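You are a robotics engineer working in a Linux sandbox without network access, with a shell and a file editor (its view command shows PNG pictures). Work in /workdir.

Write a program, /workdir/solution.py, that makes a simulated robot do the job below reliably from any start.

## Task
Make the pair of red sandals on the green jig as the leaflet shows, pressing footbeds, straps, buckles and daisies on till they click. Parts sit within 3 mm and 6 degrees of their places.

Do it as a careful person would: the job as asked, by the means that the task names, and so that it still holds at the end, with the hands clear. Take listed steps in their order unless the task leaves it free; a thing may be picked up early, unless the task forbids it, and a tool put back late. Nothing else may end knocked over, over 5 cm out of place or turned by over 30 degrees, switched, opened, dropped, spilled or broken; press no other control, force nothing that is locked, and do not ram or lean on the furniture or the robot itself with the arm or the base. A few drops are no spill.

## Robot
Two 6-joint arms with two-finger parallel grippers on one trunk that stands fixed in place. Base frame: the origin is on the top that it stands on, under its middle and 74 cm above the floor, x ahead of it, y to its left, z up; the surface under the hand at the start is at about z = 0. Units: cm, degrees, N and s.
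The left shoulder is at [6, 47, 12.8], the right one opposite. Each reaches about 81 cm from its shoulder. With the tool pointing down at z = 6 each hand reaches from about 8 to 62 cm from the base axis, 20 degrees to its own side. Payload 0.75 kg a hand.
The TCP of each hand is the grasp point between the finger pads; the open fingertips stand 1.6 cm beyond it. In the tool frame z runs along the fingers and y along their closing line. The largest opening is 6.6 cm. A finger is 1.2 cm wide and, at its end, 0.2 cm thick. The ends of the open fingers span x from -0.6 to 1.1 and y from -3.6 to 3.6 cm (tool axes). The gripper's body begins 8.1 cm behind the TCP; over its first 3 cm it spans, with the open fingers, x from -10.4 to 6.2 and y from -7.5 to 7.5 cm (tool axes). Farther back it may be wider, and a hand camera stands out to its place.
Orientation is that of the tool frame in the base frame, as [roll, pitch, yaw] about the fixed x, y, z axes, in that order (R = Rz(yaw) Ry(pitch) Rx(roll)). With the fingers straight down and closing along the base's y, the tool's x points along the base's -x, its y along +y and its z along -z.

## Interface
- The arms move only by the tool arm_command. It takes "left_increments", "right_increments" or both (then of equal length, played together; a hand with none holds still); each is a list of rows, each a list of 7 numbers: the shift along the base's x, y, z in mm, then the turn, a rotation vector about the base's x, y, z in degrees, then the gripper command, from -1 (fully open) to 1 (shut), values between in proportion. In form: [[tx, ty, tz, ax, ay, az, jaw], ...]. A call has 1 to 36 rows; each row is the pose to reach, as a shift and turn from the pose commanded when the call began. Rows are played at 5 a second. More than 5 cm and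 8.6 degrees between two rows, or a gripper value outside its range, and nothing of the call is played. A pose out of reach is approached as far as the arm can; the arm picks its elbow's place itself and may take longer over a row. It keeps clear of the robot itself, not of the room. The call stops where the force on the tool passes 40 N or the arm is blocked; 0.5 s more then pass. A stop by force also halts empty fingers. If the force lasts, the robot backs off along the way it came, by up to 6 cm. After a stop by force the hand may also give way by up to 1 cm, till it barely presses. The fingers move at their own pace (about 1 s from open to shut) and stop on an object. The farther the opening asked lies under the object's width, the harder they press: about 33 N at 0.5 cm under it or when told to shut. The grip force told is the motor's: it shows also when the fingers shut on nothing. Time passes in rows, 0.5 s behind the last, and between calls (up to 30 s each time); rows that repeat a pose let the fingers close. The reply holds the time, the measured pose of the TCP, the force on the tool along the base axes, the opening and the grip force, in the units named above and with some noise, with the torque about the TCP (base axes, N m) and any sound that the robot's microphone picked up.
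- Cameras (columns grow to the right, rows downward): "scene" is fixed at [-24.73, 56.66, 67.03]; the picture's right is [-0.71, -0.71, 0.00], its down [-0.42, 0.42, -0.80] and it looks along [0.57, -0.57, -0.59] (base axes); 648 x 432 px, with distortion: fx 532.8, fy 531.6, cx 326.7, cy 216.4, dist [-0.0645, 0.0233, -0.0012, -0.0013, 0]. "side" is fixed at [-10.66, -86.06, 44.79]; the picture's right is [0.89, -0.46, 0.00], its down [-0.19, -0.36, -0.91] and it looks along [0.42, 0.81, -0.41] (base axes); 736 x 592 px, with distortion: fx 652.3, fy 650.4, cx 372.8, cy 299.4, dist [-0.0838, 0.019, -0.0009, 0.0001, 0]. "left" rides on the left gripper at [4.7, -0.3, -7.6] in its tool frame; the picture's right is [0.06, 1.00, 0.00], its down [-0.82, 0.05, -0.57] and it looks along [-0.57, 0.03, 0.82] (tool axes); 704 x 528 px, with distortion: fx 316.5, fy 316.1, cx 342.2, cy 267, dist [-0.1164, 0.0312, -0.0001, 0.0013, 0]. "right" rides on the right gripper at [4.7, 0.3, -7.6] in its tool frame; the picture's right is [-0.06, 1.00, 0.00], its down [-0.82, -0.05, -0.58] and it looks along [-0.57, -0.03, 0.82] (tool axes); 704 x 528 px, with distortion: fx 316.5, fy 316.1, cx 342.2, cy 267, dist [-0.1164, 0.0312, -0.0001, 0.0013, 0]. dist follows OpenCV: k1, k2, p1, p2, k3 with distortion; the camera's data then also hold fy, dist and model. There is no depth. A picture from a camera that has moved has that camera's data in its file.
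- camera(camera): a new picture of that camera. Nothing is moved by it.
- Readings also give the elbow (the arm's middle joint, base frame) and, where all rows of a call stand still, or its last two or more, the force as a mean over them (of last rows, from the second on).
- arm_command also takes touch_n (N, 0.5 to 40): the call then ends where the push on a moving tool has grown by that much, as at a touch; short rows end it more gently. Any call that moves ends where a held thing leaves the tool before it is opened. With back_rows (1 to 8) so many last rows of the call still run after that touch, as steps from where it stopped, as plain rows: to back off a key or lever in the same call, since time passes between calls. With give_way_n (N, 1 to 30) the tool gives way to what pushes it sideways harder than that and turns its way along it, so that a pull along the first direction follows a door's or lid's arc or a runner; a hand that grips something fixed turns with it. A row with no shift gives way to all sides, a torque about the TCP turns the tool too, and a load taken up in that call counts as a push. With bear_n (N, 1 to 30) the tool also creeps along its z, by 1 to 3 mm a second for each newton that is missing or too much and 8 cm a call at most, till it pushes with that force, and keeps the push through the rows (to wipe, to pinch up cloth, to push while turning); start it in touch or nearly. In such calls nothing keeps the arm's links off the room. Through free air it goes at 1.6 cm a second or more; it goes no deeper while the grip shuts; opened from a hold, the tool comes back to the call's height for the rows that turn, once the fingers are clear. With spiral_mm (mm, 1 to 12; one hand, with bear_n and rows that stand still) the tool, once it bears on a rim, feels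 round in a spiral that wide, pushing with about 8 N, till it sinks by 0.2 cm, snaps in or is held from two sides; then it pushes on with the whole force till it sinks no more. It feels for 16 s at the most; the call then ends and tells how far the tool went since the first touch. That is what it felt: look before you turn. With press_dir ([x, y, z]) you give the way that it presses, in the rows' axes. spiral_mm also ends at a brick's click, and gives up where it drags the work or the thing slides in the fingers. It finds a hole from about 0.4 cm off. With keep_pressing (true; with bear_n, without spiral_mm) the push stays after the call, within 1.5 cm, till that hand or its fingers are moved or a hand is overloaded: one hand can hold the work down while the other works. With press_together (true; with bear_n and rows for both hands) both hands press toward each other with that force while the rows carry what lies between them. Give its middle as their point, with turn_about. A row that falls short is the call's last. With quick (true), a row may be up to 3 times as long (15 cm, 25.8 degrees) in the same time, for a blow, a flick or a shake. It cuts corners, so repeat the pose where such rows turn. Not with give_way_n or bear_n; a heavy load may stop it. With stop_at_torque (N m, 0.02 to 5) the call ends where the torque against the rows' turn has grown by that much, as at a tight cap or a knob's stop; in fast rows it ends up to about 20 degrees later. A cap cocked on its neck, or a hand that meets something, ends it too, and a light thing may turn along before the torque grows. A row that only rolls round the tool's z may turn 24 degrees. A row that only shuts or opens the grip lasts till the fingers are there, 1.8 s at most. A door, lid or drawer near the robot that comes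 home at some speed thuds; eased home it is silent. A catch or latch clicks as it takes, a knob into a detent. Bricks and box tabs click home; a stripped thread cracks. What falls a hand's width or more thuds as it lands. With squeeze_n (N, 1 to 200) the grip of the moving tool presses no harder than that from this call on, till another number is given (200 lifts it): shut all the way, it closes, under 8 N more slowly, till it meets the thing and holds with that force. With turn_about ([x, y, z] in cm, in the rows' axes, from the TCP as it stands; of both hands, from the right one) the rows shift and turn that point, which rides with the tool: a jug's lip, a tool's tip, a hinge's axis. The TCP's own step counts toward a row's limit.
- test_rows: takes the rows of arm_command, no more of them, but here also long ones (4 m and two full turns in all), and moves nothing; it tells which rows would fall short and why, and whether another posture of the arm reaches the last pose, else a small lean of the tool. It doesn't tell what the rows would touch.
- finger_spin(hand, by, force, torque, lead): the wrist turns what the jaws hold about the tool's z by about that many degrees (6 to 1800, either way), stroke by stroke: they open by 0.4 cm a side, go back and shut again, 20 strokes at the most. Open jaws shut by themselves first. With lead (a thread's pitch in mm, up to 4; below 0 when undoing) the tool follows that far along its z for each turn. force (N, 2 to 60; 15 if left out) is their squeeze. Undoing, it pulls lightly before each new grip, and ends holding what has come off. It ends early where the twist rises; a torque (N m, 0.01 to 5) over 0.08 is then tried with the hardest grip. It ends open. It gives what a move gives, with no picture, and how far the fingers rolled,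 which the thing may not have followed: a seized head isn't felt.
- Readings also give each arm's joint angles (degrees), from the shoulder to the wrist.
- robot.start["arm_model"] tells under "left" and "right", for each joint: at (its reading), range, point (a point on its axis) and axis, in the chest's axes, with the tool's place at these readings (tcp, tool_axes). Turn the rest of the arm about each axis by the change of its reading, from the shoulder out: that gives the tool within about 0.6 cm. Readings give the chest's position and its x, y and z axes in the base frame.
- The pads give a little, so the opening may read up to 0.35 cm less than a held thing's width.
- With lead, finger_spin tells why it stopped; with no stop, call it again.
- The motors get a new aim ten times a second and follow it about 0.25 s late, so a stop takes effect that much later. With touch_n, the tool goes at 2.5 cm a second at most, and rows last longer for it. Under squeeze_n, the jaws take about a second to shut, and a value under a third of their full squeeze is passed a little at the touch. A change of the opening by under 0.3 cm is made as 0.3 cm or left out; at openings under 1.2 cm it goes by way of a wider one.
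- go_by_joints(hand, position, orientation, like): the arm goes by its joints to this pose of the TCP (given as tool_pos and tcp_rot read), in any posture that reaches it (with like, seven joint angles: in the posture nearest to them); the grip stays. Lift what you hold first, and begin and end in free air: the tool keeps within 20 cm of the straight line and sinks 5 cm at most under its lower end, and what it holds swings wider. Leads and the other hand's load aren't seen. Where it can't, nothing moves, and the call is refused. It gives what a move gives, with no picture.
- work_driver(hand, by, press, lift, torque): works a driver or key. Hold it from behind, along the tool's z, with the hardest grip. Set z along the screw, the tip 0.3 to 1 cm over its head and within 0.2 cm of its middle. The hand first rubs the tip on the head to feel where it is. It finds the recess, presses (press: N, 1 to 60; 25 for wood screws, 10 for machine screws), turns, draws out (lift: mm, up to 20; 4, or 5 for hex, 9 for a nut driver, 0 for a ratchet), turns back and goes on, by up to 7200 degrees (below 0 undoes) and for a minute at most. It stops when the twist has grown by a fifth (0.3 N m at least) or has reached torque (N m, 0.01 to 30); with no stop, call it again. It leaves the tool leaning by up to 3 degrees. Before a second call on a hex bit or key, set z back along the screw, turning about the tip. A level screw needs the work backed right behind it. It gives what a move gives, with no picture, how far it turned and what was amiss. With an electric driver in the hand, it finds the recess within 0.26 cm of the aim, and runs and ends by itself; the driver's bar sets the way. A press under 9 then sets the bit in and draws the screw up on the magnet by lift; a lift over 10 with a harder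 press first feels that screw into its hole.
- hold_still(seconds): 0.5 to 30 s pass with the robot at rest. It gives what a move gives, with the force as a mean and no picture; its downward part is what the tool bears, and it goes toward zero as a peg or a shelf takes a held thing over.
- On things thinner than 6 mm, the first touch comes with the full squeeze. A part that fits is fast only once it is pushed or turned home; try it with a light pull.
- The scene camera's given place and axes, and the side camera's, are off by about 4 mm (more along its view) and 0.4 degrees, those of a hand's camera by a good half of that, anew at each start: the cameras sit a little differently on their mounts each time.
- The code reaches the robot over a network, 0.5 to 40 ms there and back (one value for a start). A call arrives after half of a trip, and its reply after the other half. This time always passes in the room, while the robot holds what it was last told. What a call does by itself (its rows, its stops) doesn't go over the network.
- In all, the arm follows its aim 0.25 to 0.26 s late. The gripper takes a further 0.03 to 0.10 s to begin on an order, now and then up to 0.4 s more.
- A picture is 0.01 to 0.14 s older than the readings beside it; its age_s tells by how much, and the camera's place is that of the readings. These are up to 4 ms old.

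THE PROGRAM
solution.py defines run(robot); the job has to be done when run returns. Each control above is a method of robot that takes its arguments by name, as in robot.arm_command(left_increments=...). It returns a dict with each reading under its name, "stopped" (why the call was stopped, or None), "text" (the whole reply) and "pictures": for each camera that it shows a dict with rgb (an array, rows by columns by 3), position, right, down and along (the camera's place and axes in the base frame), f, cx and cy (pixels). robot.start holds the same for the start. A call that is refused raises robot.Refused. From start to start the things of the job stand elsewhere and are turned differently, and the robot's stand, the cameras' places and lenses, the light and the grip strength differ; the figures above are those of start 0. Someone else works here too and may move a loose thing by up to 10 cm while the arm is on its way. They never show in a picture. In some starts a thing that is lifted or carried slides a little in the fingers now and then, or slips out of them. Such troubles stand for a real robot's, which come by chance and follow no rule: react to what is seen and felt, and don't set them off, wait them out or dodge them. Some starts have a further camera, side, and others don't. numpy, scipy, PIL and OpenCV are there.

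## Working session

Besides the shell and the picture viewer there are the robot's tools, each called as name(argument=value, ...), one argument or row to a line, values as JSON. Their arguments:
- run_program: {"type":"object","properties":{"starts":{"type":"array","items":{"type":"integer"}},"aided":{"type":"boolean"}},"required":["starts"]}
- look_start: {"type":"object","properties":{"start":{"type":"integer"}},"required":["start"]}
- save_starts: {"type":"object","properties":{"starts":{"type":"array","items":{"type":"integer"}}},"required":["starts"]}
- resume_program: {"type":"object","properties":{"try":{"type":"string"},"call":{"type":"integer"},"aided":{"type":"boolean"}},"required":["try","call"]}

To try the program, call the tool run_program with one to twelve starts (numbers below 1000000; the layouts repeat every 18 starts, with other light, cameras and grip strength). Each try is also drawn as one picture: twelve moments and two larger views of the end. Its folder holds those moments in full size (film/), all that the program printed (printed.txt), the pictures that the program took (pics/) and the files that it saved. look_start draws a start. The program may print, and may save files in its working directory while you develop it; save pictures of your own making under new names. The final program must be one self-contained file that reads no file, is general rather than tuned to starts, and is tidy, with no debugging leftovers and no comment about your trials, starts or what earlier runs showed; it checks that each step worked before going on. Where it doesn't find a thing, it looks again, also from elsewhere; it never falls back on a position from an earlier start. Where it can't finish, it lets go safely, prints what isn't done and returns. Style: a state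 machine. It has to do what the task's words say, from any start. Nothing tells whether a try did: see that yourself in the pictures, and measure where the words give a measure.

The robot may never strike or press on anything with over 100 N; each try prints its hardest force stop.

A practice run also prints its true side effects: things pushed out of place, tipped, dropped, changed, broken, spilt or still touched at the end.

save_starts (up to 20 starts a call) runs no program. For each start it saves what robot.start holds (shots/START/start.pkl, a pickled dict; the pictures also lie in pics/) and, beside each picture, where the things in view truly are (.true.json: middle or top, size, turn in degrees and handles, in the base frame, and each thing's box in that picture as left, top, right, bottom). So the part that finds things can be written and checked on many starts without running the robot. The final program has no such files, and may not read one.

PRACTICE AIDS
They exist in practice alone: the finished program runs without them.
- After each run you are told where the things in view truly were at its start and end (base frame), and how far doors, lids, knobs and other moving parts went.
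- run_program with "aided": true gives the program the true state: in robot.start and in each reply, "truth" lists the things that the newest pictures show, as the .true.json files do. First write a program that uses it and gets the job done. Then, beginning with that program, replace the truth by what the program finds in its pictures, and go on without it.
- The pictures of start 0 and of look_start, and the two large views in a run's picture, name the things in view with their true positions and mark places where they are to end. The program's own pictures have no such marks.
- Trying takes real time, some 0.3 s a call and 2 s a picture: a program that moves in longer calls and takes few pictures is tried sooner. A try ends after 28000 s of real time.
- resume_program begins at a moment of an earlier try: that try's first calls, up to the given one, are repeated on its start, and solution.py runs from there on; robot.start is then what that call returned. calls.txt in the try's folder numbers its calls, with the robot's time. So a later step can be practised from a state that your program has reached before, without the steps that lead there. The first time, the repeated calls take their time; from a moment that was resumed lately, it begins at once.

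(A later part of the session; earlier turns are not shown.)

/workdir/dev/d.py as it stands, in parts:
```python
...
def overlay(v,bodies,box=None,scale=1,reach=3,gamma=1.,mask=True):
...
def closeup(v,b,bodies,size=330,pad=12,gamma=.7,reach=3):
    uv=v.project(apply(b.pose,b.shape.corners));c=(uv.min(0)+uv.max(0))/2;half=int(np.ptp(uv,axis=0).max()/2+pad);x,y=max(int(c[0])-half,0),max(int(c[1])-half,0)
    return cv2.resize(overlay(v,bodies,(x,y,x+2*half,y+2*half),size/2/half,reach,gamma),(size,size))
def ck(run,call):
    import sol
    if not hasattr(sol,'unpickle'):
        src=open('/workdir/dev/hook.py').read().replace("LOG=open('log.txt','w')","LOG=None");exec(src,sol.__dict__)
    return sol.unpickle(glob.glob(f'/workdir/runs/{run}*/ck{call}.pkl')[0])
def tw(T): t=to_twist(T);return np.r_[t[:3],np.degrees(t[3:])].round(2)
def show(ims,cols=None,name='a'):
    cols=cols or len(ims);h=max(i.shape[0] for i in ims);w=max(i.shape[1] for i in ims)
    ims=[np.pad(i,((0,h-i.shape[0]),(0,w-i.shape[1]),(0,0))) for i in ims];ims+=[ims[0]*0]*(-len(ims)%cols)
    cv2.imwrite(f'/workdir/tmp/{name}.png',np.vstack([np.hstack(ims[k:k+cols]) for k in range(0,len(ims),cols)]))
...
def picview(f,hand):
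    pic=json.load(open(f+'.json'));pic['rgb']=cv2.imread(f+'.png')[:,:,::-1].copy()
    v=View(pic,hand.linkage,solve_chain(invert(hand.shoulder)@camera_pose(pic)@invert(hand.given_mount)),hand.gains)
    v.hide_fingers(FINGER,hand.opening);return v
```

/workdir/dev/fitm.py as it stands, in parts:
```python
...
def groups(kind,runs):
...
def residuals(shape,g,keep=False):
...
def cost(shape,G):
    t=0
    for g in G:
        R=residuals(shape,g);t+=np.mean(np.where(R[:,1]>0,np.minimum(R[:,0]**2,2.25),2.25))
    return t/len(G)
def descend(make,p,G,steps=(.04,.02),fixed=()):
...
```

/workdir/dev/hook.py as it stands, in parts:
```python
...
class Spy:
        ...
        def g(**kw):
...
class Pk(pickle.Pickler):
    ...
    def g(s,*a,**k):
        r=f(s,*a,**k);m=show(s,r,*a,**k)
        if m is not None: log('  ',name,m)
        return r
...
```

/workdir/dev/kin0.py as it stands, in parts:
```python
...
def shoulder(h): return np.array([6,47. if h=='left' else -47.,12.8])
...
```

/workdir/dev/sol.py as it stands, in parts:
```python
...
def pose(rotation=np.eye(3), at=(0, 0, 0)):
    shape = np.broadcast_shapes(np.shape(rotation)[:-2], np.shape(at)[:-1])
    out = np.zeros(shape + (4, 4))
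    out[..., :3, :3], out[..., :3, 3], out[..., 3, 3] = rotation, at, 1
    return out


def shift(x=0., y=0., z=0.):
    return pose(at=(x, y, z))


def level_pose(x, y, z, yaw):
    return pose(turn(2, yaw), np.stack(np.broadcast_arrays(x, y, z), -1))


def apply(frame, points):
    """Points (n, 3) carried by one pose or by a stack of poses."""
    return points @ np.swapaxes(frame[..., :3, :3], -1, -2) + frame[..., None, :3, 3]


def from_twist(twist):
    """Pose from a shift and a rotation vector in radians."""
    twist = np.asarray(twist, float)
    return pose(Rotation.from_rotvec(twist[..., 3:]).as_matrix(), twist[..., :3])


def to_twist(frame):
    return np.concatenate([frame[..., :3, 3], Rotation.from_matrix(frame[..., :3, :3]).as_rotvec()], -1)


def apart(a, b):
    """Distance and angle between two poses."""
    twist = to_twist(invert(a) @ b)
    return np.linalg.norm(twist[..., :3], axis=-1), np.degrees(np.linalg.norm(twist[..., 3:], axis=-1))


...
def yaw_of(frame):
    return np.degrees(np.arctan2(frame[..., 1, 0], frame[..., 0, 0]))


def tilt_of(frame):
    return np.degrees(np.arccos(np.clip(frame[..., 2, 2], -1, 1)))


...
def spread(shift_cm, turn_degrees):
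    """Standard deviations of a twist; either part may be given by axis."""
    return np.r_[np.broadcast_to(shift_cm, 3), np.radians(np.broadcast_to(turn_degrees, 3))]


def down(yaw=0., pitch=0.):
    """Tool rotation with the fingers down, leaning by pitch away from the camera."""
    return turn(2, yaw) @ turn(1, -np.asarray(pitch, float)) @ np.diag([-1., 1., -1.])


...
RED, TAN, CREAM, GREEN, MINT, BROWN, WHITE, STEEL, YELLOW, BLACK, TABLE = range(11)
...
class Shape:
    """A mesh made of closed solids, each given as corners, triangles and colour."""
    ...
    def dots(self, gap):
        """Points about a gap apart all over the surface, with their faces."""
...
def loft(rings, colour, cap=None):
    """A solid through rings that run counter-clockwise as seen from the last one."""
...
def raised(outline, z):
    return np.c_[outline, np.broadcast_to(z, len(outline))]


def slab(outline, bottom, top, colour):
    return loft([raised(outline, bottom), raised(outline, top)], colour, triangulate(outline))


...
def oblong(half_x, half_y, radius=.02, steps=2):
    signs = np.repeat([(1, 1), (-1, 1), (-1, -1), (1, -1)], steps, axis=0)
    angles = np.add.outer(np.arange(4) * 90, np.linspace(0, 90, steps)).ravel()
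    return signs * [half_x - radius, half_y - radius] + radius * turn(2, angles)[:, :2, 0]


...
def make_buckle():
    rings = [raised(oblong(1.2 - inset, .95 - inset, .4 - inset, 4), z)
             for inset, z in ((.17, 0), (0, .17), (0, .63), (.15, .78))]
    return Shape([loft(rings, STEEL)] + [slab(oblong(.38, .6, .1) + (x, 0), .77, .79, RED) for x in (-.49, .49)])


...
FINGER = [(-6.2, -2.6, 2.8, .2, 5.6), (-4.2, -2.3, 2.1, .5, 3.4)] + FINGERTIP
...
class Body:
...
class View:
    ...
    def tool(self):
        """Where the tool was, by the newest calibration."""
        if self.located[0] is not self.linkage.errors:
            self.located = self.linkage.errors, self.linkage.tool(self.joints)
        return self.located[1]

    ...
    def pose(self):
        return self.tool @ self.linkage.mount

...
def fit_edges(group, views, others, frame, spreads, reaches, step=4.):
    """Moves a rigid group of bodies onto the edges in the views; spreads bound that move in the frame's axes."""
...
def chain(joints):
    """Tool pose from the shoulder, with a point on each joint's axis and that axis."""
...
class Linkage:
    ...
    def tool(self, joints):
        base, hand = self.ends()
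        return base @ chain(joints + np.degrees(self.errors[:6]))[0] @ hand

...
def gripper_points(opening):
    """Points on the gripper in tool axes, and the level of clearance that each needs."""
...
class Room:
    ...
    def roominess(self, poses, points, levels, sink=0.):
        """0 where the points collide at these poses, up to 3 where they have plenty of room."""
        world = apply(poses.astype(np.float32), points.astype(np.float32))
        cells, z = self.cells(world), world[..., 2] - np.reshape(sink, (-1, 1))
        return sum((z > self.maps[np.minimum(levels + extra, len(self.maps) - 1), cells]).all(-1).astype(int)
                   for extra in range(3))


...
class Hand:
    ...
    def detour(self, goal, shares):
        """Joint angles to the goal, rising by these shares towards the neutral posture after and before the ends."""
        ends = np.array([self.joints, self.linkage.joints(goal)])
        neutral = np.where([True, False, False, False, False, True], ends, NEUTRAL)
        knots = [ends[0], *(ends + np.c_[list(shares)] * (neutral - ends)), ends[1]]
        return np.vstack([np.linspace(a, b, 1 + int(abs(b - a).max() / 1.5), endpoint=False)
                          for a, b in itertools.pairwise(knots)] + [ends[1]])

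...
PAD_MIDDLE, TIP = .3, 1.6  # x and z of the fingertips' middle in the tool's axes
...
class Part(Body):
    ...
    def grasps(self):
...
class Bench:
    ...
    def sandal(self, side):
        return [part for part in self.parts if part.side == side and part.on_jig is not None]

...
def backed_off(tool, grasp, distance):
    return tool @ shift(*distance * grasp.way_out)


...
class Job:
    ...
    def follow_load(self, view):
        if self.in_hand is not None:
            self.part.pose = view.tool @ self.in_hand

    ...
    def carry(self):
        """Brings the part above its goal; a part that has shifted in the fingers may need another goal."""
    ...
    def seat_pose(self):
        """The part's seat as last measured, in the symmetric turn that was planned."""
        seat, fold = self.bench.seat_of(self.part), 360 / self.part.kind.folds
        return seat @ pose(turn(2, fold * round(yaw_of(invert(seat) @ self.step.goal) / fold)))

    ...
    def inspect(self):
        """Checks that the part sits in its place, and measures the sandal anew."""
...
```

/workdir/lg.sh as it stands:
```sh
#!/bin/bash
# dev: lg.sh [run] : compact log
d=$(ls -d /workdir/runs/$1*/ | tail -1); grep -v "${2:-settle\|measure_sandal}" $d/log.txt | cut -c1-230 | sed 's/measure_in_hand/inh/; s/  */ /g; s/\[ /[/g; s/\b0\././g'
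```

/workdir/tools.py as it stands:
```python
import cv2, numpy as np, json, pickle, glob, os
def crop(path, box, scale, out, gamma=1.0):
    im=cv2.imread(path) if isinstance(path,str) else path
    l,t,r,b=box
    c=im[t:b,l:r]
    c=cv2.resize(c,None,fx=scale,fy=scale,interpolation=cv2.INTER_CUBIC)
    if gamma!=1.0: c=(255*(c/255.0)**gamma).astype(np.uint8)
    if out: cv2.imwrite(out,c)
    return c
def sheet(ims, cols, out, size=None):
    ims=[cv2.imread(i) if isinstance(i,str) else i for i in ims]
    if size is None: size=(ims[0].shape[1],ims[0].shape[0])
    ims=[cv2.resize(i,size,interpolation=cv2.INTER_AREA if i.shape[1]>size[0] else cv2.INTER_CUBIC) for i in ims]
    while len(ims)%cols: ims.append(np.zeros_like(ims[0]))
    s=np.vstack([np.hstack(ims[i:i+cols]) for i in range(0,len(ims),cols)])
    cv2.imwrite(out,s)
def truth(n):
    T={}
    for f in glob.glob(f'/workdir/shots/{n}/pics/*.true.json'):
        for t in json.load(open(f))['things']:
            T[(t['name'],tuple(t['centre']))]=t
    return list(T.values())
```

View /workdir/tmp/a.png

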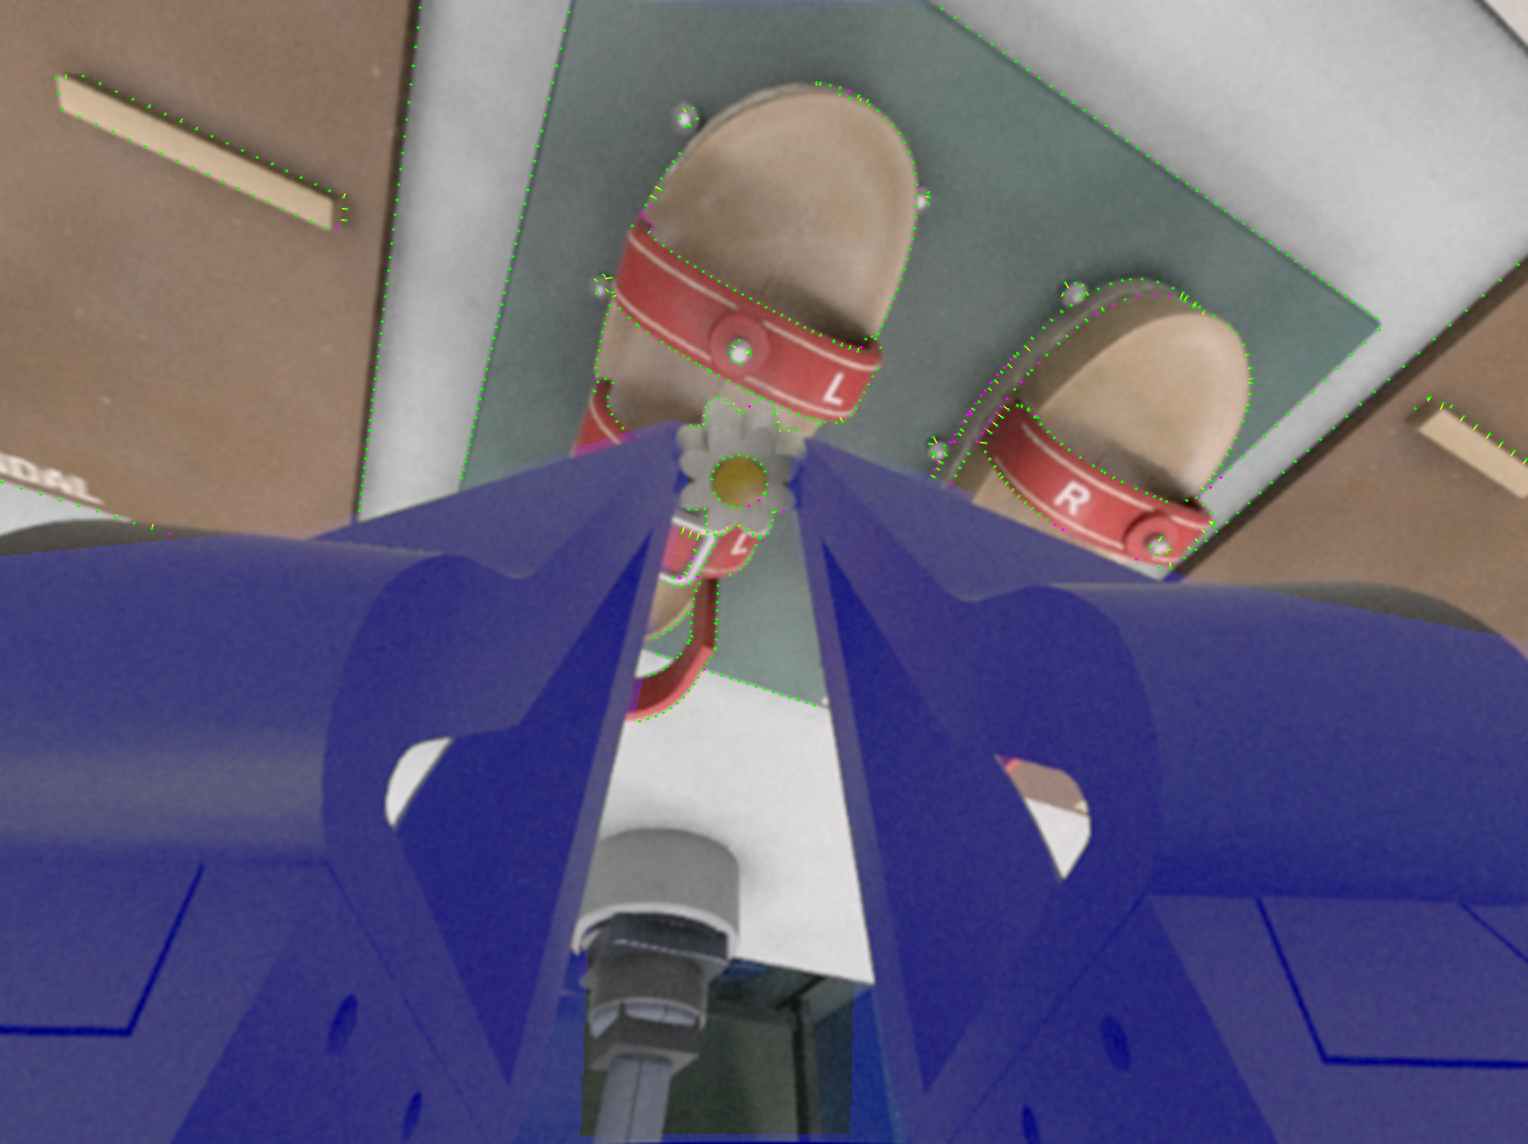

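```bash
cd /workdir && cat > dev/q5.py <<'E'
from d import *
j=ck('019_start185',755);h=j.hand
fs=sorted(glob.glob('/workdir/runs/022_start185/pics/*left.png'));ims=[]
for k in(1,3):
  v=picview(fs[k][:-4],h);j.follow_load(v);S=j.bench.sandal(1);F=j.seat_pose()
  print(fs[k],v.tool[:3,3],'daisy',j.part.pose[:3,3],'seat',F[:3,3])
  for nm,sp in(('planar',spread((.06,.06,.002),(.01,.01,.5))),('xyz',spread(.3,(.01,.01,.5))),('6',spread(.3,2))):
    f=fit_edges(S,[v],j.bench.bodies,F,sp,(8,5,3,2));print(nm,tw(invert(F)@f.carry@F),(f.carry@F-F)[:3,3],f.share,f.count)
  f=fit_edges([j.bench.jig],[v],j.bench.bodies,F,spread(.3,2),(8,5,3,2));print('jig',(f.carry@F-F)[:3,3],tw(invert(F)@f.carry@F),f.share,f.count)
  ims.append(overlay(v,j.bench.bodies,(250,90,510,330),3,3,.7,False))
show(ims)
E
python dev/q5.py
```

```text
/workdir/runs/022_start185/pics/813_left.png [34.29 10.55  9.8 ] daisy [34.61 10.67  8.12] seat [34.76 10.74  7.3 ]
planar [ 0.02 -0.02 -0.   -0.   -0.   -0.03] [-0.02 -0.02 -0.  ] 0.7472203721251045 286
xyz [ 0.02 -0.02 -0.   -0.   -0.   -0.04] [-0.02 -0.02 -0.  ] 0.7534269724259208 284
6 [ 0.01 -0.02 -0.   -0.03 -0.14  0.01] [-0.02 -0.01 -0.  ] 0.7549691893905002 288
jig [-0.03  0.02  0.  ] [-0.02 -0.03  0.   -0.08 -0.12  0.05] 0.75377876058162 151
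/workdir/runs/022_start185/pics/830_left.png [34.57 10.69  9.34] daisy [34.88 10.81  7.67] seat [34.76 10.74  7.3 ]
planar [ 0.    0.03  0.    0.   -0.   -0.31] [ 0.03 -0.    0.  ] 0.7305522540697762 274
xyz [ 0.    0.03  0.    0.   -0.   -0.32] [ 0.03 -0.    0.  ] 0.7308870759441674 278
6 [-0.02  0.03 -0.    0.1  -0.51 -0.15] [ 0.03  0.02 -0.  ] 0.7332852887109512 283
jig [-0.01  0.05  0.04] [-0.05 -0.01  0.04  0.01  0.06  0.05] 0.7698153372203781 152
```

View /workdir/tmp/a.png

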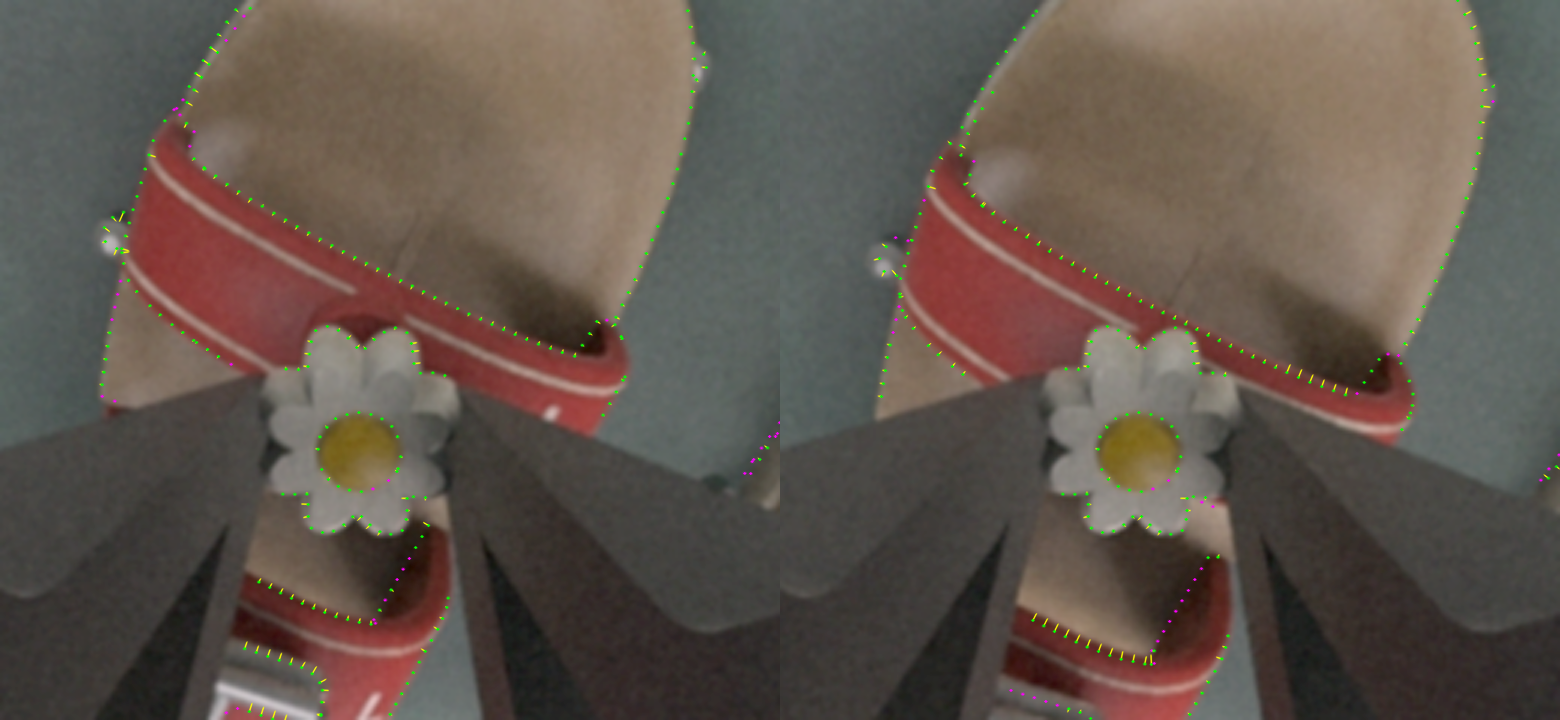

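```bash
cd /workdir && cat > dev/q6.py <<'E'
from d import *
import re
for run in('019_start185','019_start190','019_start188'):
  n=0
  for c in sorted(int(m[1]) for m in (re.match(r'ck(\d+)\.pkl',os.path.basename(f)) for f in glob.glob(f'/workdir/runs/{run}/ck*.pkl')) if m)[5:90:4]:
    j=ck(run,c)
    if j.state.__name__ not in('carry','seat','plan'): continue
    v=j.recent[-1];print(run,c,j.state.__name__,j.hand.name,tw(invert(j.hand.tool)@v.tool),(v.joints-j.hand.joints))
E
python dev/q6.py
```

```text
019_start185 180 seat left [-0.02  0.02  0.02  0.05 -0.09  0.02] [ 0.02 -0.06  0.13  0.04 -0.16  0.02]
019_start185 225 carry right [ 0.08  0.07 -0.04  0.01 -0.    0.  ] [-0.16 -0.   -0.09  0.01  0.09 -0.16]
019_start185 263 plan left [-0.07  0.02  0.02 -0.04 -0.07  0.  ] [-0.1   0.05 -0.03 -0.05 -0.1  -0.07]
019_start185 364 seat left [-0.01 -0.01  0.01 -0.   -0.01 -0.01] [-0.    0.02 -0.01  0.01 -0.01 -0.01]
019_start185 404 carry right [ 0.05  0.05 -0.04  0.03 -0.07 -0.03] [ 0.06 -0.02 -0.19 -0.22  0.1   0.28]
019_start185 429 carry right [-0.01 -0.03 -0.01  0.09  0.01 -0.07] [-0.02 -0.01 -0.02 -0.03  0.11 -0.08]
019_start185 463 plan left [ 0.04 -0.03  0.    0.01 -0.04  0.  ] [ 0.16 -0.09  0.08 -0.06  0.04  0.18]
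019_start185 492 plan left [-0.07  0.02  0.02 -0.05 -0.03  0.09] [-0.13  0.06 -0.03 -0.01 -0.11 -0.03]
019_start185 552 plan right [ 0.02  0.01 -0.01  0.04 -0.04 -0.01] [ 0.12  0.02 -0.02 -0.06  0.05  0.14]
019_start185 577 plan right [ 0.05  0.01 -0.02  0.07 -0.   -0.03] [ 0.14  0.01 -0.03 -0.03  0.11  0.11]
019_start185 653 carry left [-0.11 -0.01 -0.02  0.05 -0.09 -0.03] [-0.05  0.13 -0.23 -0.1   0.05 -0.07]
019_start185 714 seat right [ 0.09  0.06 -0.03 -0.05  0.   -0.06] [-0.1  -0.   -0.07 -0.02  0.1  -0.17]
019_start185 751 carry left [ 0.01  0.1  -0.02  0.03 -0.02  0.05] [ 0.05 -0.22  0.2   0.01 -0.02  0.1 ]
019_start185 786 plan left [-0.08 -0.02 -0.01 -0.01 -0.08  0.06] [-0.1  -0.02 -0.02 -0.07 -0.02 -0.01]
019_start190 186 seat left [-0.02 -0.01 -0.05  0.02  0.01 -0.05] [ 0.03  0.   -0.1  -0.02  0.09 -0.01]
019_start190 232 carry right [0.02 0.04 0.01 0.1  0.05 0.01] [-0.1  -0.07  0.12  0.05 -0.15 -0.11]
019_start190 272 plan left [-0.   -0.1  -0.02 -0.06  0.08  0.01] [-0.16 -0.22  0.15  0.12  0.01 -0.21]
019_start190 410 seat left [-0.11 -0.1  -0.01  0.05  0.09 -0.01] [-0.09 -0.28  0.41  0.11 -0.14 -0.14]
019_start190 452 carry right [-0.    0.05  0.01  0.09  0.05  0.02] [-0.05 -0.13  0.16  0.01 -0.14 -0.03]
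019_start190 484 plan left [ 0.03 -0.05 -0.04 -0.03  0.08  0.01] [-0.03 -0.18  0.02  0.11  0.13 -0.09]
019_start190 519 plan left [-0.03 -0.07 -0.04 -0.01  0.16 -0.04] [-0.22 -0.12 -0.01  0.2   0.12 -0.37]
019_start190 653 seat left [ 0.03  0.02 -0.03 -0.   -0.02 -0.02] [-0.02 -0.08  0.06  0.02  0.02 -0.04]
019_start190 689 carry right [ 0.01 -0.   -0.02  0.05 -0.02 -0.08] [-0.04 -0.05  0.01  0.01 -0.   -0.11]
019_start190 720 plan left [ 0.04 -0.05 -0.05 -0.03  0.1  -0.  ] [-0.03 -0.13  0.08  0.14  0.06 -0.11]
019_start190 802 carry left [-0.07 -0.08 -0.01  0.01  0.14  0.  ] [-0.11 -0.21  0.31  0.14 -0.13 -0.13]
019_start190 842 seat left [-0.08 -0.06 -0.02  0.01  0.09 -0.03] [-0.1  -0.19  0.25  0.09 -0.08 -0.15]
019_start188 189 seat left [-0.02  0.   -0.   -0.05 -0.02 -0.  ] [ 0.    0.04 -0.08  0.05  0.06 -0.01]
019_start188 238 carry right [-0.01  0.01 -0.01 -0.04 -0.    0.05] [-0.01  0.   -0.02  0.03  0.    0.03]
019_start188 278 plan left [ 0.04 -0.12 -0.01 -0.03  0.02  0.  ] [-0.05 -0.23  0.26  0.04 -0.06 -0.06]
019_start188 387 seat left [-0.12 -0.13 -0.04 -0.01  0.08 -0.06] [-0.06 -0.43  0.67  0.07 -0.29 -0.14]
019_start188 424 carry right [-0.03  0.04 -0.01  0.02  0.06  0.04] [ 0.14 -0.02  0.11 -0.04  0.05  0.23]
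019_start188 449 carry right [-0.01  0.01 -0.01 -0.07 -0.01  0.04] [-0.02 -0.05  0.02  0.   -0.05  0.02]
019_start188 478 plan left [ 0.06 -0.07 -0.05 -0.05  0.06 -0.02] [ 0.01 -0.21  0.16  0.09  0.02 -0.07]
019_start188 509 plan left [ 0.07 -0.1  -0.04 -0.02  0.05  0.01] [ 0.03 -0.26  0.18  0.06  0.08 -0.01]
019_start188 761 seat left [-0.02  0.01  0.02 -0.08 -0.06 -0.04] [-0.01  0.03 -0.01  0.1   0.   -0.05]
019_start188 802 carry right [-0.05  0.07  0.    0.07  0.14 -0.03] [-0.   -0.21  0.36 -0.07 -0.3   0.01]
019_start188 910 plan right [-0.06 -0.02 -0.03 -0.04  0.08 -0.  ] [-0.18 -0.03 -0.06  0.14  0.05 -0.27]
```

```bash
cd /workdir && cat > dev/q6.py <<'E'
from d import *
import re
for run in('019_start185','019_start188'):
  D={'left':[],'right':[]}
  for c in sorted(int(m[1]) for m in (re.match(r'ck(\d+)\.pkl',os.path.basename(f)) for f in glob.glob(f'/workdir/runs/{run}/ck*.pkl')) if m)[1:]:
    j=ck(run,c)
    if j.state.__name__ not in('carry','seat','plan'): continue
    v=j.recent[-1];h=j.hand;cam=h.shoulder@chain(v.joints)[0]@h.given_mount
    D[h.name].append((h.reading,cam,h.given_mount,h.joints,h.posture))
  for n,d in D.items():
    T=np.array([x[0] for x in d]);C=np.array([x[1] for x in d]);M=d[0][2]
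    from scipy.optimize import least_squares
    def res(p,mode):
        B=from_twist(p[:6]*mode[0]);N=M@from_twist(p[6:]*mode[1]);r=to_twist(invert(B@T@N)@C);return (r*[1,1,1,57,57,57])
    for mode in((0,0),(0,1),(1,1)):
        s=least_squares(lambda p:np.r_[res(p,mode).ravel(),1e-3*p],np.zeros(12));print(run,n,mode,res(s.x,mode).std(0).round(3),(s.x*np.tile([1,1,1,57,57,57],2)).round(2))
    print(np.std([x[3]-np.array(x[4])[[0,1,3,4,5,6]] for x in d],0))
E
python dev/q6.py
```

```text
019_start185 left (0, 0) [0.05 0.04 0.04 0.03 0.03 0.03] [0. 0. 0. 0. 0. 0. 0. 0. 0. 0. 0. 0.]
019_start185 left (0, 1) [0.05 0.04 0.04 0.03 0.03 0.03] [ 0.    0.    0.    0.    0.    0.    0.03  0.05  0.04 -0.06 -0.01  0.03]
019_start185 left (1, 1) [0.01 0.02 0.02 0.03 0.03 0.03] [-0.08 -0.03 -0.2  -0.01  0.01 -0.01  0.05  0.17 -0.14 -0.05 -0.01  0.03]
[ 45.02   0.05   0.05  11.02   0.06 149.23]
019_start185 right (0, 0) [0.03 0.03 0.03 0.03 0.03 0.03] [0. 0. 0. 0. 0. 0. 0. 0. 0. 0. 0. 0.]
019_start185 right (0, 1) [0.03 0.03 0.03 0.03 0.03 0.03] [ 0.    0.    0.    0.    0.    0.    0.02 -0.03 -0.05 -0.04  0.01 -0.04]
019_start185 right (1, 1) [0.02 0.02 0.01 0.03 0.03 0.03] [ 0.04 -0.03  0.03 -0.03  0.   -0.01  0.01 -0.05 -0.02 -0.04  0.01 -0.05]
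[0.04 0.04 0.06 0.05 0.06 0.06]
019_start188 left (0, 0) [0.05 0.05 0.06 0.04 0.03 0.02] [0. 0. 0. 0. 0. 0. 0. 0. 0. 0. 0. 0.]
019_start188 left (0, 1) [0.05 0.05 0.06 0.04 0.03 0.02] [ 0.    0.    0.    0.    0.    0.   -0.09  0.02 -0.01  0.02  0.05  0.01]
019_start188 left (1, 1) [0.01 0.02 0.02 0.03 0.03 0.02] [-0.03  0.07 -0.26  0.02 -0.04  0.   -0.07  0.19 -0.17  0.02  0.03  0.  ]
[ 38.41   0.03   0.05  35.19   0.05 119.57]
019_start188 right (0, 0) [0.03 0.02 0.02 0.04 0.04 0.04] [0. 0. 0. 0. 0. 0. 0. 0. 0. 0. 0. 0.]
019_start188 right (0, 1) [0.03 0.02 0.02 0.04 0.04 0.04] [0.   0.   0.   0.   0.   0.   0.02 0.05 0.02 0.07 0.01 0.02]
019_start188 right (1, 1) [0.01 0.02 0.02 0.03 0.03 0.03] [-0.01 -0.02  0.02  0.02 -0.04 -0.01  0.03  0.03  0.05  0.08  0.    0.01]
[0.04 0.05 0.08 0.06 0.07 0.07]
```

```bash
cd /workdir && cat > dev/q7.py <<'E'
from d import *
j=ck('019_start190','fail868');h=j.hand
print(h.name,h.tool,h.joints,h.grip,h.opening,j.part.middle)
room=j.bench.room();P,Lv=gripper_points(6.6)
print('here',room.roominess(h.tool[None],P,Lv))
goal=pose(down(),(31,45,20))
for sh in((0,0),(.25,0),(1,0),(1,1)):
    path=h.detour(goal,sh);poses=h.linkage.tool(path);tr=np.r_[0,np.cumsum(apart(poses[:-1],poses[1:])[0])];fe=np.minimum(tr,tr[-1]-tr)
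    print(sh,room.roominess(poses,P,Lv,np.minimum(.3*fe,2.5))[:25],np.digitize(fe,[1,3,6])[:25])
for run,c in(('019_start184','fail655'),('019_start188','fail564'),('019_start188','fail618')):
    j=ck(run,c);print(j.hand.force,j.hand.joints,j.hand.opening,j.step.grasp.tool[:3,3],j.step.grasp.tool[:3,2],tw(invert(j.part.pose@j.step.grasp.tool)@j.hand.tool))
E
python dev/q7.py; ./lg.sh 019_start185 | grep -B3 -A4 "has been moved"; sed -n 868,885p runs/019_start190/calls.txt | tr '\n' ';'
```

```text
[531] examine right toe strap
 examine .79 true [7.3, -25.6, .8] y58.0 t90 me [7.75 -25.72 .75] y58 t90
 choose_step right w0.4 tilt 30>60 [12. -19. .]
!! [545] approach right toe strap: Setback it has been moved
[545] examine right toe strap
 examine .82 true [11.1, -21.4, .8] y60.0 t90 me [11.59 -21.43 .75] y61 t90
 choose_step right w6.4 tilt 30>60 [12. -19. .]
 approach [.78 146. .13 1.23]
868 1299.6 s arm_command;869 1301.8 s arm_command;870 1304.0 s arm_command;871 1304.1 s test_rows;872 1308.6 s arm_command;873 1308.7 s test_rows;874 1314.0 s arm_command;875 1315.3 s arm_command;876 1315.3 s camera;877 1315.5 s test_rows;878 1320.8 s arm_command;879 1321.6 s arm_command;880 1321.6 s camera;881 1325.7 s arm_command;882 1326.1 s test_rows;883 1331.4 s arm_command;884 1333.2 s arm_command;885 1333.2 s camera;Traceback (most recent call last):
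  File "/workdir/dev/q7.py", line 2, in <module>
    j=ck('019_start190','fail868');h=j.hand
  File "/workdir/dev/d.py", line 33, in ck
    return sol.unpickle(glob.glob(f'/workdir/runs/{run}*/ck{call}.pkl')[0])
                        ~~~~~~~~~~~~~~~~~~~~~~~~~~~~~~~~~~~~~~~~~~~~~~~^^^
IndexError: list index out of range
```

```bash
cd /workdir && sed -i "s/'fail868'/868/" dev/q7.py && python dev/q7.py
```

```text
left [[ 0.12  0.99 -0.05 14.24]
 [ 0.97 -0.13 -0.22  0.71]
 [-0.22 -0.02 -0.98  6.8 ]
 [ 0.    0.    0.    1.  ]] [-77.66  20.85  95.31  -6.26  55.06  22.11] 3.1 3.14 [14.01 -0.18  0.93]
here [1]
(0, 0) [1 1 3 3 3 3 3 3 0 0 0 0 0 0 0 0 3 3 3 3 3 3 3 3 3] [0 0 1 1 2 2 3 3 3 3 3 3 3 3 3 3 3 3 3 3 3 3 3 3 3]
(0.25, 0) [1 1 1 1 1 1 3 3 3 3 3 2 0 3 3 3 3 3 3 3 3 3 3 3 3] [0 0 1 1 2 2 3 3 3 3 3 3 3 3 3 3 3 3 3 3 3 3 3 3 3]
(1, 0) [1 1 1 1 1 1 0 0 0 0 0 0 0 0 1 2 2 3 3 3 3 3 3 3 3] [0 0 1 1 2 2 2 3 3 3 3 3 3 3 3 3 3 3 3 3 3 3 3 3 3]
(1, 1) [1 1 1 1 1 1 0 0 0 0 0 0 0 0 1 2 2 3 3 3 3 3 3 3 3] [0 0 1 1 2 2 2 3 3 3 3 3 3 3 3 3 3 3 3 3 3 3 3 3 3]
[-1.6 -1.8  4.1] [ 24.44  -1.65 142.64  26.58  61.31  35.09] 1.61 [3.02 1.25 2.07] [ 0.   -0.87 -0.5 ] [-0.02  0.05 -0.57 -0.58  0.19  0.87]
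[-2.3 -1.   5.5] [ -5.19  -4.41 144.81  38.48  57.67  44.25] 1.61 [3.02 1.25 2.07] [ 0.   -0.87 -0.5 ] [ 0.26  0.17 -0.49 -0.76  0.38  0.59]
[-1.6  1.8  3.6] [ -4.3   -5.35 143.35  38.25  57.57  47.53] 1.64 [3.02 1.25 2.07] [ 0.   -0.87 -0.5 ] [ 0.24  0.52 -1.31 -1.7   1.01  1.31]
```

```bash
cd /workdir && cat > dev/q8.py <<'E'
from d import *
S=np.array(FINGER)
def clearance(part,g):
    P=part.shape.dots(.1)[0];best=9
    for d in np.arange(0,3,.25):
        Q=apply(invert(backed_off(g.tool,g,d)),P)
        x0,x1,y0,y1=[np.interp(Q[:,2],S[:,0],c) for c in S.T[1:]];y=abs(Q[:,1])-.987*g.gap/2
        best=min(best,np.max([x0-Q[:,0],Q[:,0]-x1,y0-y,y-y1,Q[:,2]-TIP],0).min())
    return best
for k in KINDS[2:5]:
    p=Part(k,-1);G=p.grasps();i=0
    for pinch in k.pinches:
        n=len(pinch.leans);c=[clearance(p,g) for g in G[i:i+2*n]];i+=2*n
        print(k.name,pinch.point,pinch.width,' '.join(f'{l:.0f}:{a:.1f}/{b:.1f}' for l,a,b in list(zip(pinch.leans,c[:n],c[n:]))[::2 if n<20 else 4]).replace('0.','.'))
E
python dev/q8.py; grep -n "" runs/019_start184/calls.txt | sed -n 648,657p | cut -d: -f2 | tr '\n' ';'
```

```text
heel strap (0, 1.4, 3.5) 5.2 -172:.6/.6 -142:.6/.6 -112:.6/.6 -82:.6/.6 -52:.6/.6 -22:.6/.6 8:.6/.6 38:.6/.6 68:.6/.6 98:.6/.6 128:.6/.6 158:.6/.6
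heel strap (0, -2.03, 3.8) 0.4 -172:.3/.3 -142:-.3/-.3 -112:-.6/-.6 -82:-.6/-.6 -52:-.6/-.6 -22:.1/.1 8:.3/.3 38:-.0/-.0 68:-.6/-.6 98:-.6/-.6 128:-.6/-.6 158:-.2/-.2
heel strap (-2.4, 1.5, 3.8) 0.4 -172:.6/.6 -142:-1.3/.5 -112:-1.0/.5 -82:-.8/.6 -52:-.4/.5 -22:.5/.5 8:.6/.6 38:.5/.5 68:.5/-.7 98:.6/-.8 128:.5/-1.2 158:.5/-.7
heel strap (2.4, 1.5, 3.8) 0.4 -172:.6/.6 -142:-1.3/.5 -112:-1.0/.6 -82:-.8/.6 -52:-.4/.5 -22:.5/.5 8:.6/.6 38:.5/.4 68:.5/-.7 98:.6/-.8 128:.5/-1.2 158:.5/-.7
instep strap (0, 0, 1.7) 5.4 -172:.5/.5 -142:.5/.5 -112:.5/.5 -82:.5/.5 -52:.5/.5 -22:.5/.5 8:.5/.5 38:.5/.5 68:.5/.5 98:.5/.5 128:.5/.5 158:.5/.5
instep strap (-0.29, 0, 4.2) 2.2 -38:.6/.6 -22:.6/.6 -8:.6/.6 8:.6/.6 22:.6/.6 38:.6/.6
instep strap (2.535, 0, 1.1) 0.4 -120:.6/.6 -105:.6/.6 -90:.6/.6 -75:.5/.5 -60:.5/.5 68:.5/.5 82:.6/.6 98:.6/.6 112:.6/.6
instep strap (-2.535, 0, 1.1) 0.4 -120:.5/.5 -105:.5/.5 -90:.5/.5 -75:.5/.4 -60:.4/.3 68:.3/.4 82:.4/.5 98:.5/.5 112:.5/.5
instep strap (2.2, 0, 3.3) 0.4 -120:.2/.2 -105:.3/.4 -90:.4/.3 -75:.4/.1 -60:.1/-.2 68:-.2/.1 82:.1/.4 98:.3/.4 112:.3/.3
instep strap (-2, 0, 3.1) 0.4 -120:.2/-.1 -105:.4/.1 -90:.4/.3 -75:.3/.3 -60:.1/.1 68:.2/.1 82:.3/.3 98:.3/.4 112:.1/.4
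toe strap (0, 0, 1.5) 6.4 -172:.1/.1 -142:.1/.1 -112:.1/.1 -82:.1/.1 -52:.1/.1 -22:.1/.1 8:.1/.1 38:.1/.1 68:.1/.1 98:.1/.1 128:.1/.1 158:.1/.1
toe strap (0, 0, 3.3) 1.6 -38:.6/.6 -22:.6/.6 -8:.6/.6 8:.6/.6 22:.6/.6 38:.6/.6
toe strap (3.02, 0, 1) 0.4 -120:.5/.5 -105:.5/.5 -90:.5/.5 -75:.5/.5 -60:.4/.3 68:.3/.4 82:.5/.5 98:.5/.5 112:.5/.5
toe strap (-3.02, 0, 1) 0.4 -120:.4/.4 -105:.4/.4 -90:.4/.4 -75:.4/.3 -60:.2/.1 68:.1/.2 82:.3/.4 98:.4/.5 112:.5/.5
toe strap (1.7, 0, 3.3) 0.4 -120:-.1/-.2 -105:.1/.1 -90:.3/.2 -75:.4/.3 -60:.4/.3 68:.3/.3 82:.3/.3 98:.2/.3 112:.1/.1
toe strap (-1.6, 0, 3) 0.4 -120:.4/.2 -105:.4/.3 -90:.4/.3 -75:.4/.3 -60:.3/.3 68:.3/.3 82:.3/.3 98:.3/.3 112:.2/.3
648 982.9 s test_rows;649 982.9 s test_rows;650 985.7 s arm_command;651 985.7 s camera;652 987.7 s arm_command;653 990.0 s arm_command;654 991.1 s arm_command;655 992.2 s arm_command;656 994.3 s arm_command;657 995.1 s go_by_joints;
```

```bash
cd /workdir && cat > dev/fb.py <<'E'
from fitm import *
import inspect
G=groups('buckle','019')
for g in G: g['flat']=tilt_of(g['pose'])<14 and g['how']!='held';g['first']=g['pose']
for g in G:
    if g['flat']:
        m=Body(make_buckle(),g['pose']).middle;g['pose']=level_pose(*m,yaw_of(g['pose']))@shift(z=-.39)
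def make(hy=.95,rad=.4,i0=.12,zb=.12,zs=.6,i1=.12,zt=.78,wx=.49,wa=.4,wb=.62,wz=.7):
    rings=[raised(oblong(1.2-i,hy-i,rad-i,4),z) for i,z in((i0,0),(0,zb),(0,zs),(i1,zt))]
    return Shape([loft(rings,STEEL)]+[slab(oblong(wa,wb,.1)+(x,0),zt-.01,zt+.005,RED) for x in(-wx,wx)])
def make(hx=1.2,hy=.95,rad=.4,i0=.12,zb=.12,zs=.6,i1=.12,zt=.72,wx=.49,wa=.4,wb=.62):
    rings=[raised(oblong(hx-i,hy-i,rad-i,4),z) for i,z in((i0,0),(0,zb),(0,zs),(i1,zt))]
    return Shape([loft(rings,STEEL)]+[slab(oblong(wa,wb,.1)+(x,0),zt-.01,zt+.005,RED) for x in(-wx,wx)])
p={k:v.default for k,v in inspect.signature(make).parameters.items()}
def rep(p):
  for g in G:
    for _ in range(3): R=residuals(make(**p),g,True)
    print(g['name'],g['how'],g['pose'][:3,3],(g['pose']-g['first'])[:3,3],round(float(tilt_of(g['pose']))),np.mean(R[:,1]*(abs(R[:,0])<1.5)).round(2),np.round([R[(R[:,2]==c)&(R[:,1]>0),0].mean() for c in(STEEL,RED)],2))
print('old',cost(make_buckle(),G))
p=descend(make,p,G,(.04,.02,.015),('hx',))
rep(p)
ims=[]
for g in G:
    b=Body(make(**p),g['pose']);ims.append(closeup(g['views'][-1],b,[b],size=260,pad=8))
show(ims,6)
E
time python dev/fb.py
```

```text
old 1.0557008169691775
start 1.031
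1.013 {'hx': 1.2, 'hy': 0.95, 'rad': 0.4, 'i0': 0.12, 'zb': 0.12, 'zs': 0.6, 'i1': 0.12, 'zt': 0.72, 'wx': 0.49, 'wa': 0.4, 'wb': 0.62}
0.996 {'hx': 1.2, 'hy': 0.93, 'rad': 0.38, 'i0': 0.12, 'zb': 0.12, 'zs': 0.6, 'i1': 0.12, 'zt': 0.7, 'wx': 0.49, 'wa': 0.42, 'wb': 0.62}
0.973 {'hx': 1.2, 'hy': 0.93, 'rad': 0.41, 'i0': 0.09, 'zb': 0.12, 'zs': 0.63, 'i1': 0.12, 'zt': 0.7, 'wx': 0.505, 'wa': 0.42, 'wb': 0.62}
019_start185 622 lies [29.18 43.7   0.83] [-0.04 -0.01  0.07] 1 0.7 [-0.54  0.35]
019_start185 636 held [30.48 11.02 13.27] [0.   0.13 0.27] 6 0.57 [0.06 0.21]
019_start185 690 seated [30.7  10.9   8.32] [ 0.06  0.04 -0.01] 2 0.66 [0.6  0.04]
019_start185 698 lies [ 41.63 -33.71   0.77] [ 0.03 -0.03 -0.02] 4 0.84 [-0.21  0.33]
019_start185 714 held [30.82 -1.14 13.01] [0.06 0.01 0.14] 6 0.84 [ 0.22 -0.45]
019_start185 731 seated [30.86 -1.08  8.25] [ 0.09 -0.03 -0.08] 2 0.67 [0.19 0.49]
019_start188 748 lies [28.56 38.9   0.86] [-0.03  0.01  0.05] 3 0.75 [-0.3   0.53]
019_start188 761 held [34.7   5.21 13.09] [-0.14 -0.08  0.27] 8 0.83 [ 0.47 -0.58]
019_start188 782 seated [35.01  5.6   8.31] [ 0.07  0.03 -0.03] 2 0.69 [0.48 0.28]
019_start188 790 lies [ 49.22 -38.14   0.85] [-0.03  0.    0.03] 3 0.78 [-0.63  0.67]
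019_start188 806 held [34.99 -6.25 12.85] [0.03 0.09 0.19] 6 0.46 [-0.05  0.22]
019_start188 904 seated [35.01 -6.25  8.35] [0.05 0.04 0.02] 0 0.82 [0.13 0.17]
019_start190 633 lies [40.19 40.91  0.88] [0.06 0.01 0.02] 2 0.71 [-0.73  0.68]
019_start190 653 held [30.45 11.01 13.28] [-0.2   0.1   0.32] 8 0.64 [-0.12 -0.7 ]
019_start190 671 seated [30.8  10.79  8.35] [0.06 0.05 0.02] 2 0.66 [0.34 0.11]
019_start190 679 lies [ 28.44 -36.02   0.5 ] [0.03 0.02 0.07] 25 0.71 [-0.61 -0.02]
019_start190 693 held [30.61 -1.35 12.74] [0.01 0.06 0.13] 6 0.52 [-0.07  0.25]
019_start190 712 seated [30.76 -1.27  8.27] [ 0.08 -0.04 -0.06] 1 0.64 [0.21 0.28]
real	0m28.544s
user	0m53.051s
sys	0m1.804s
```

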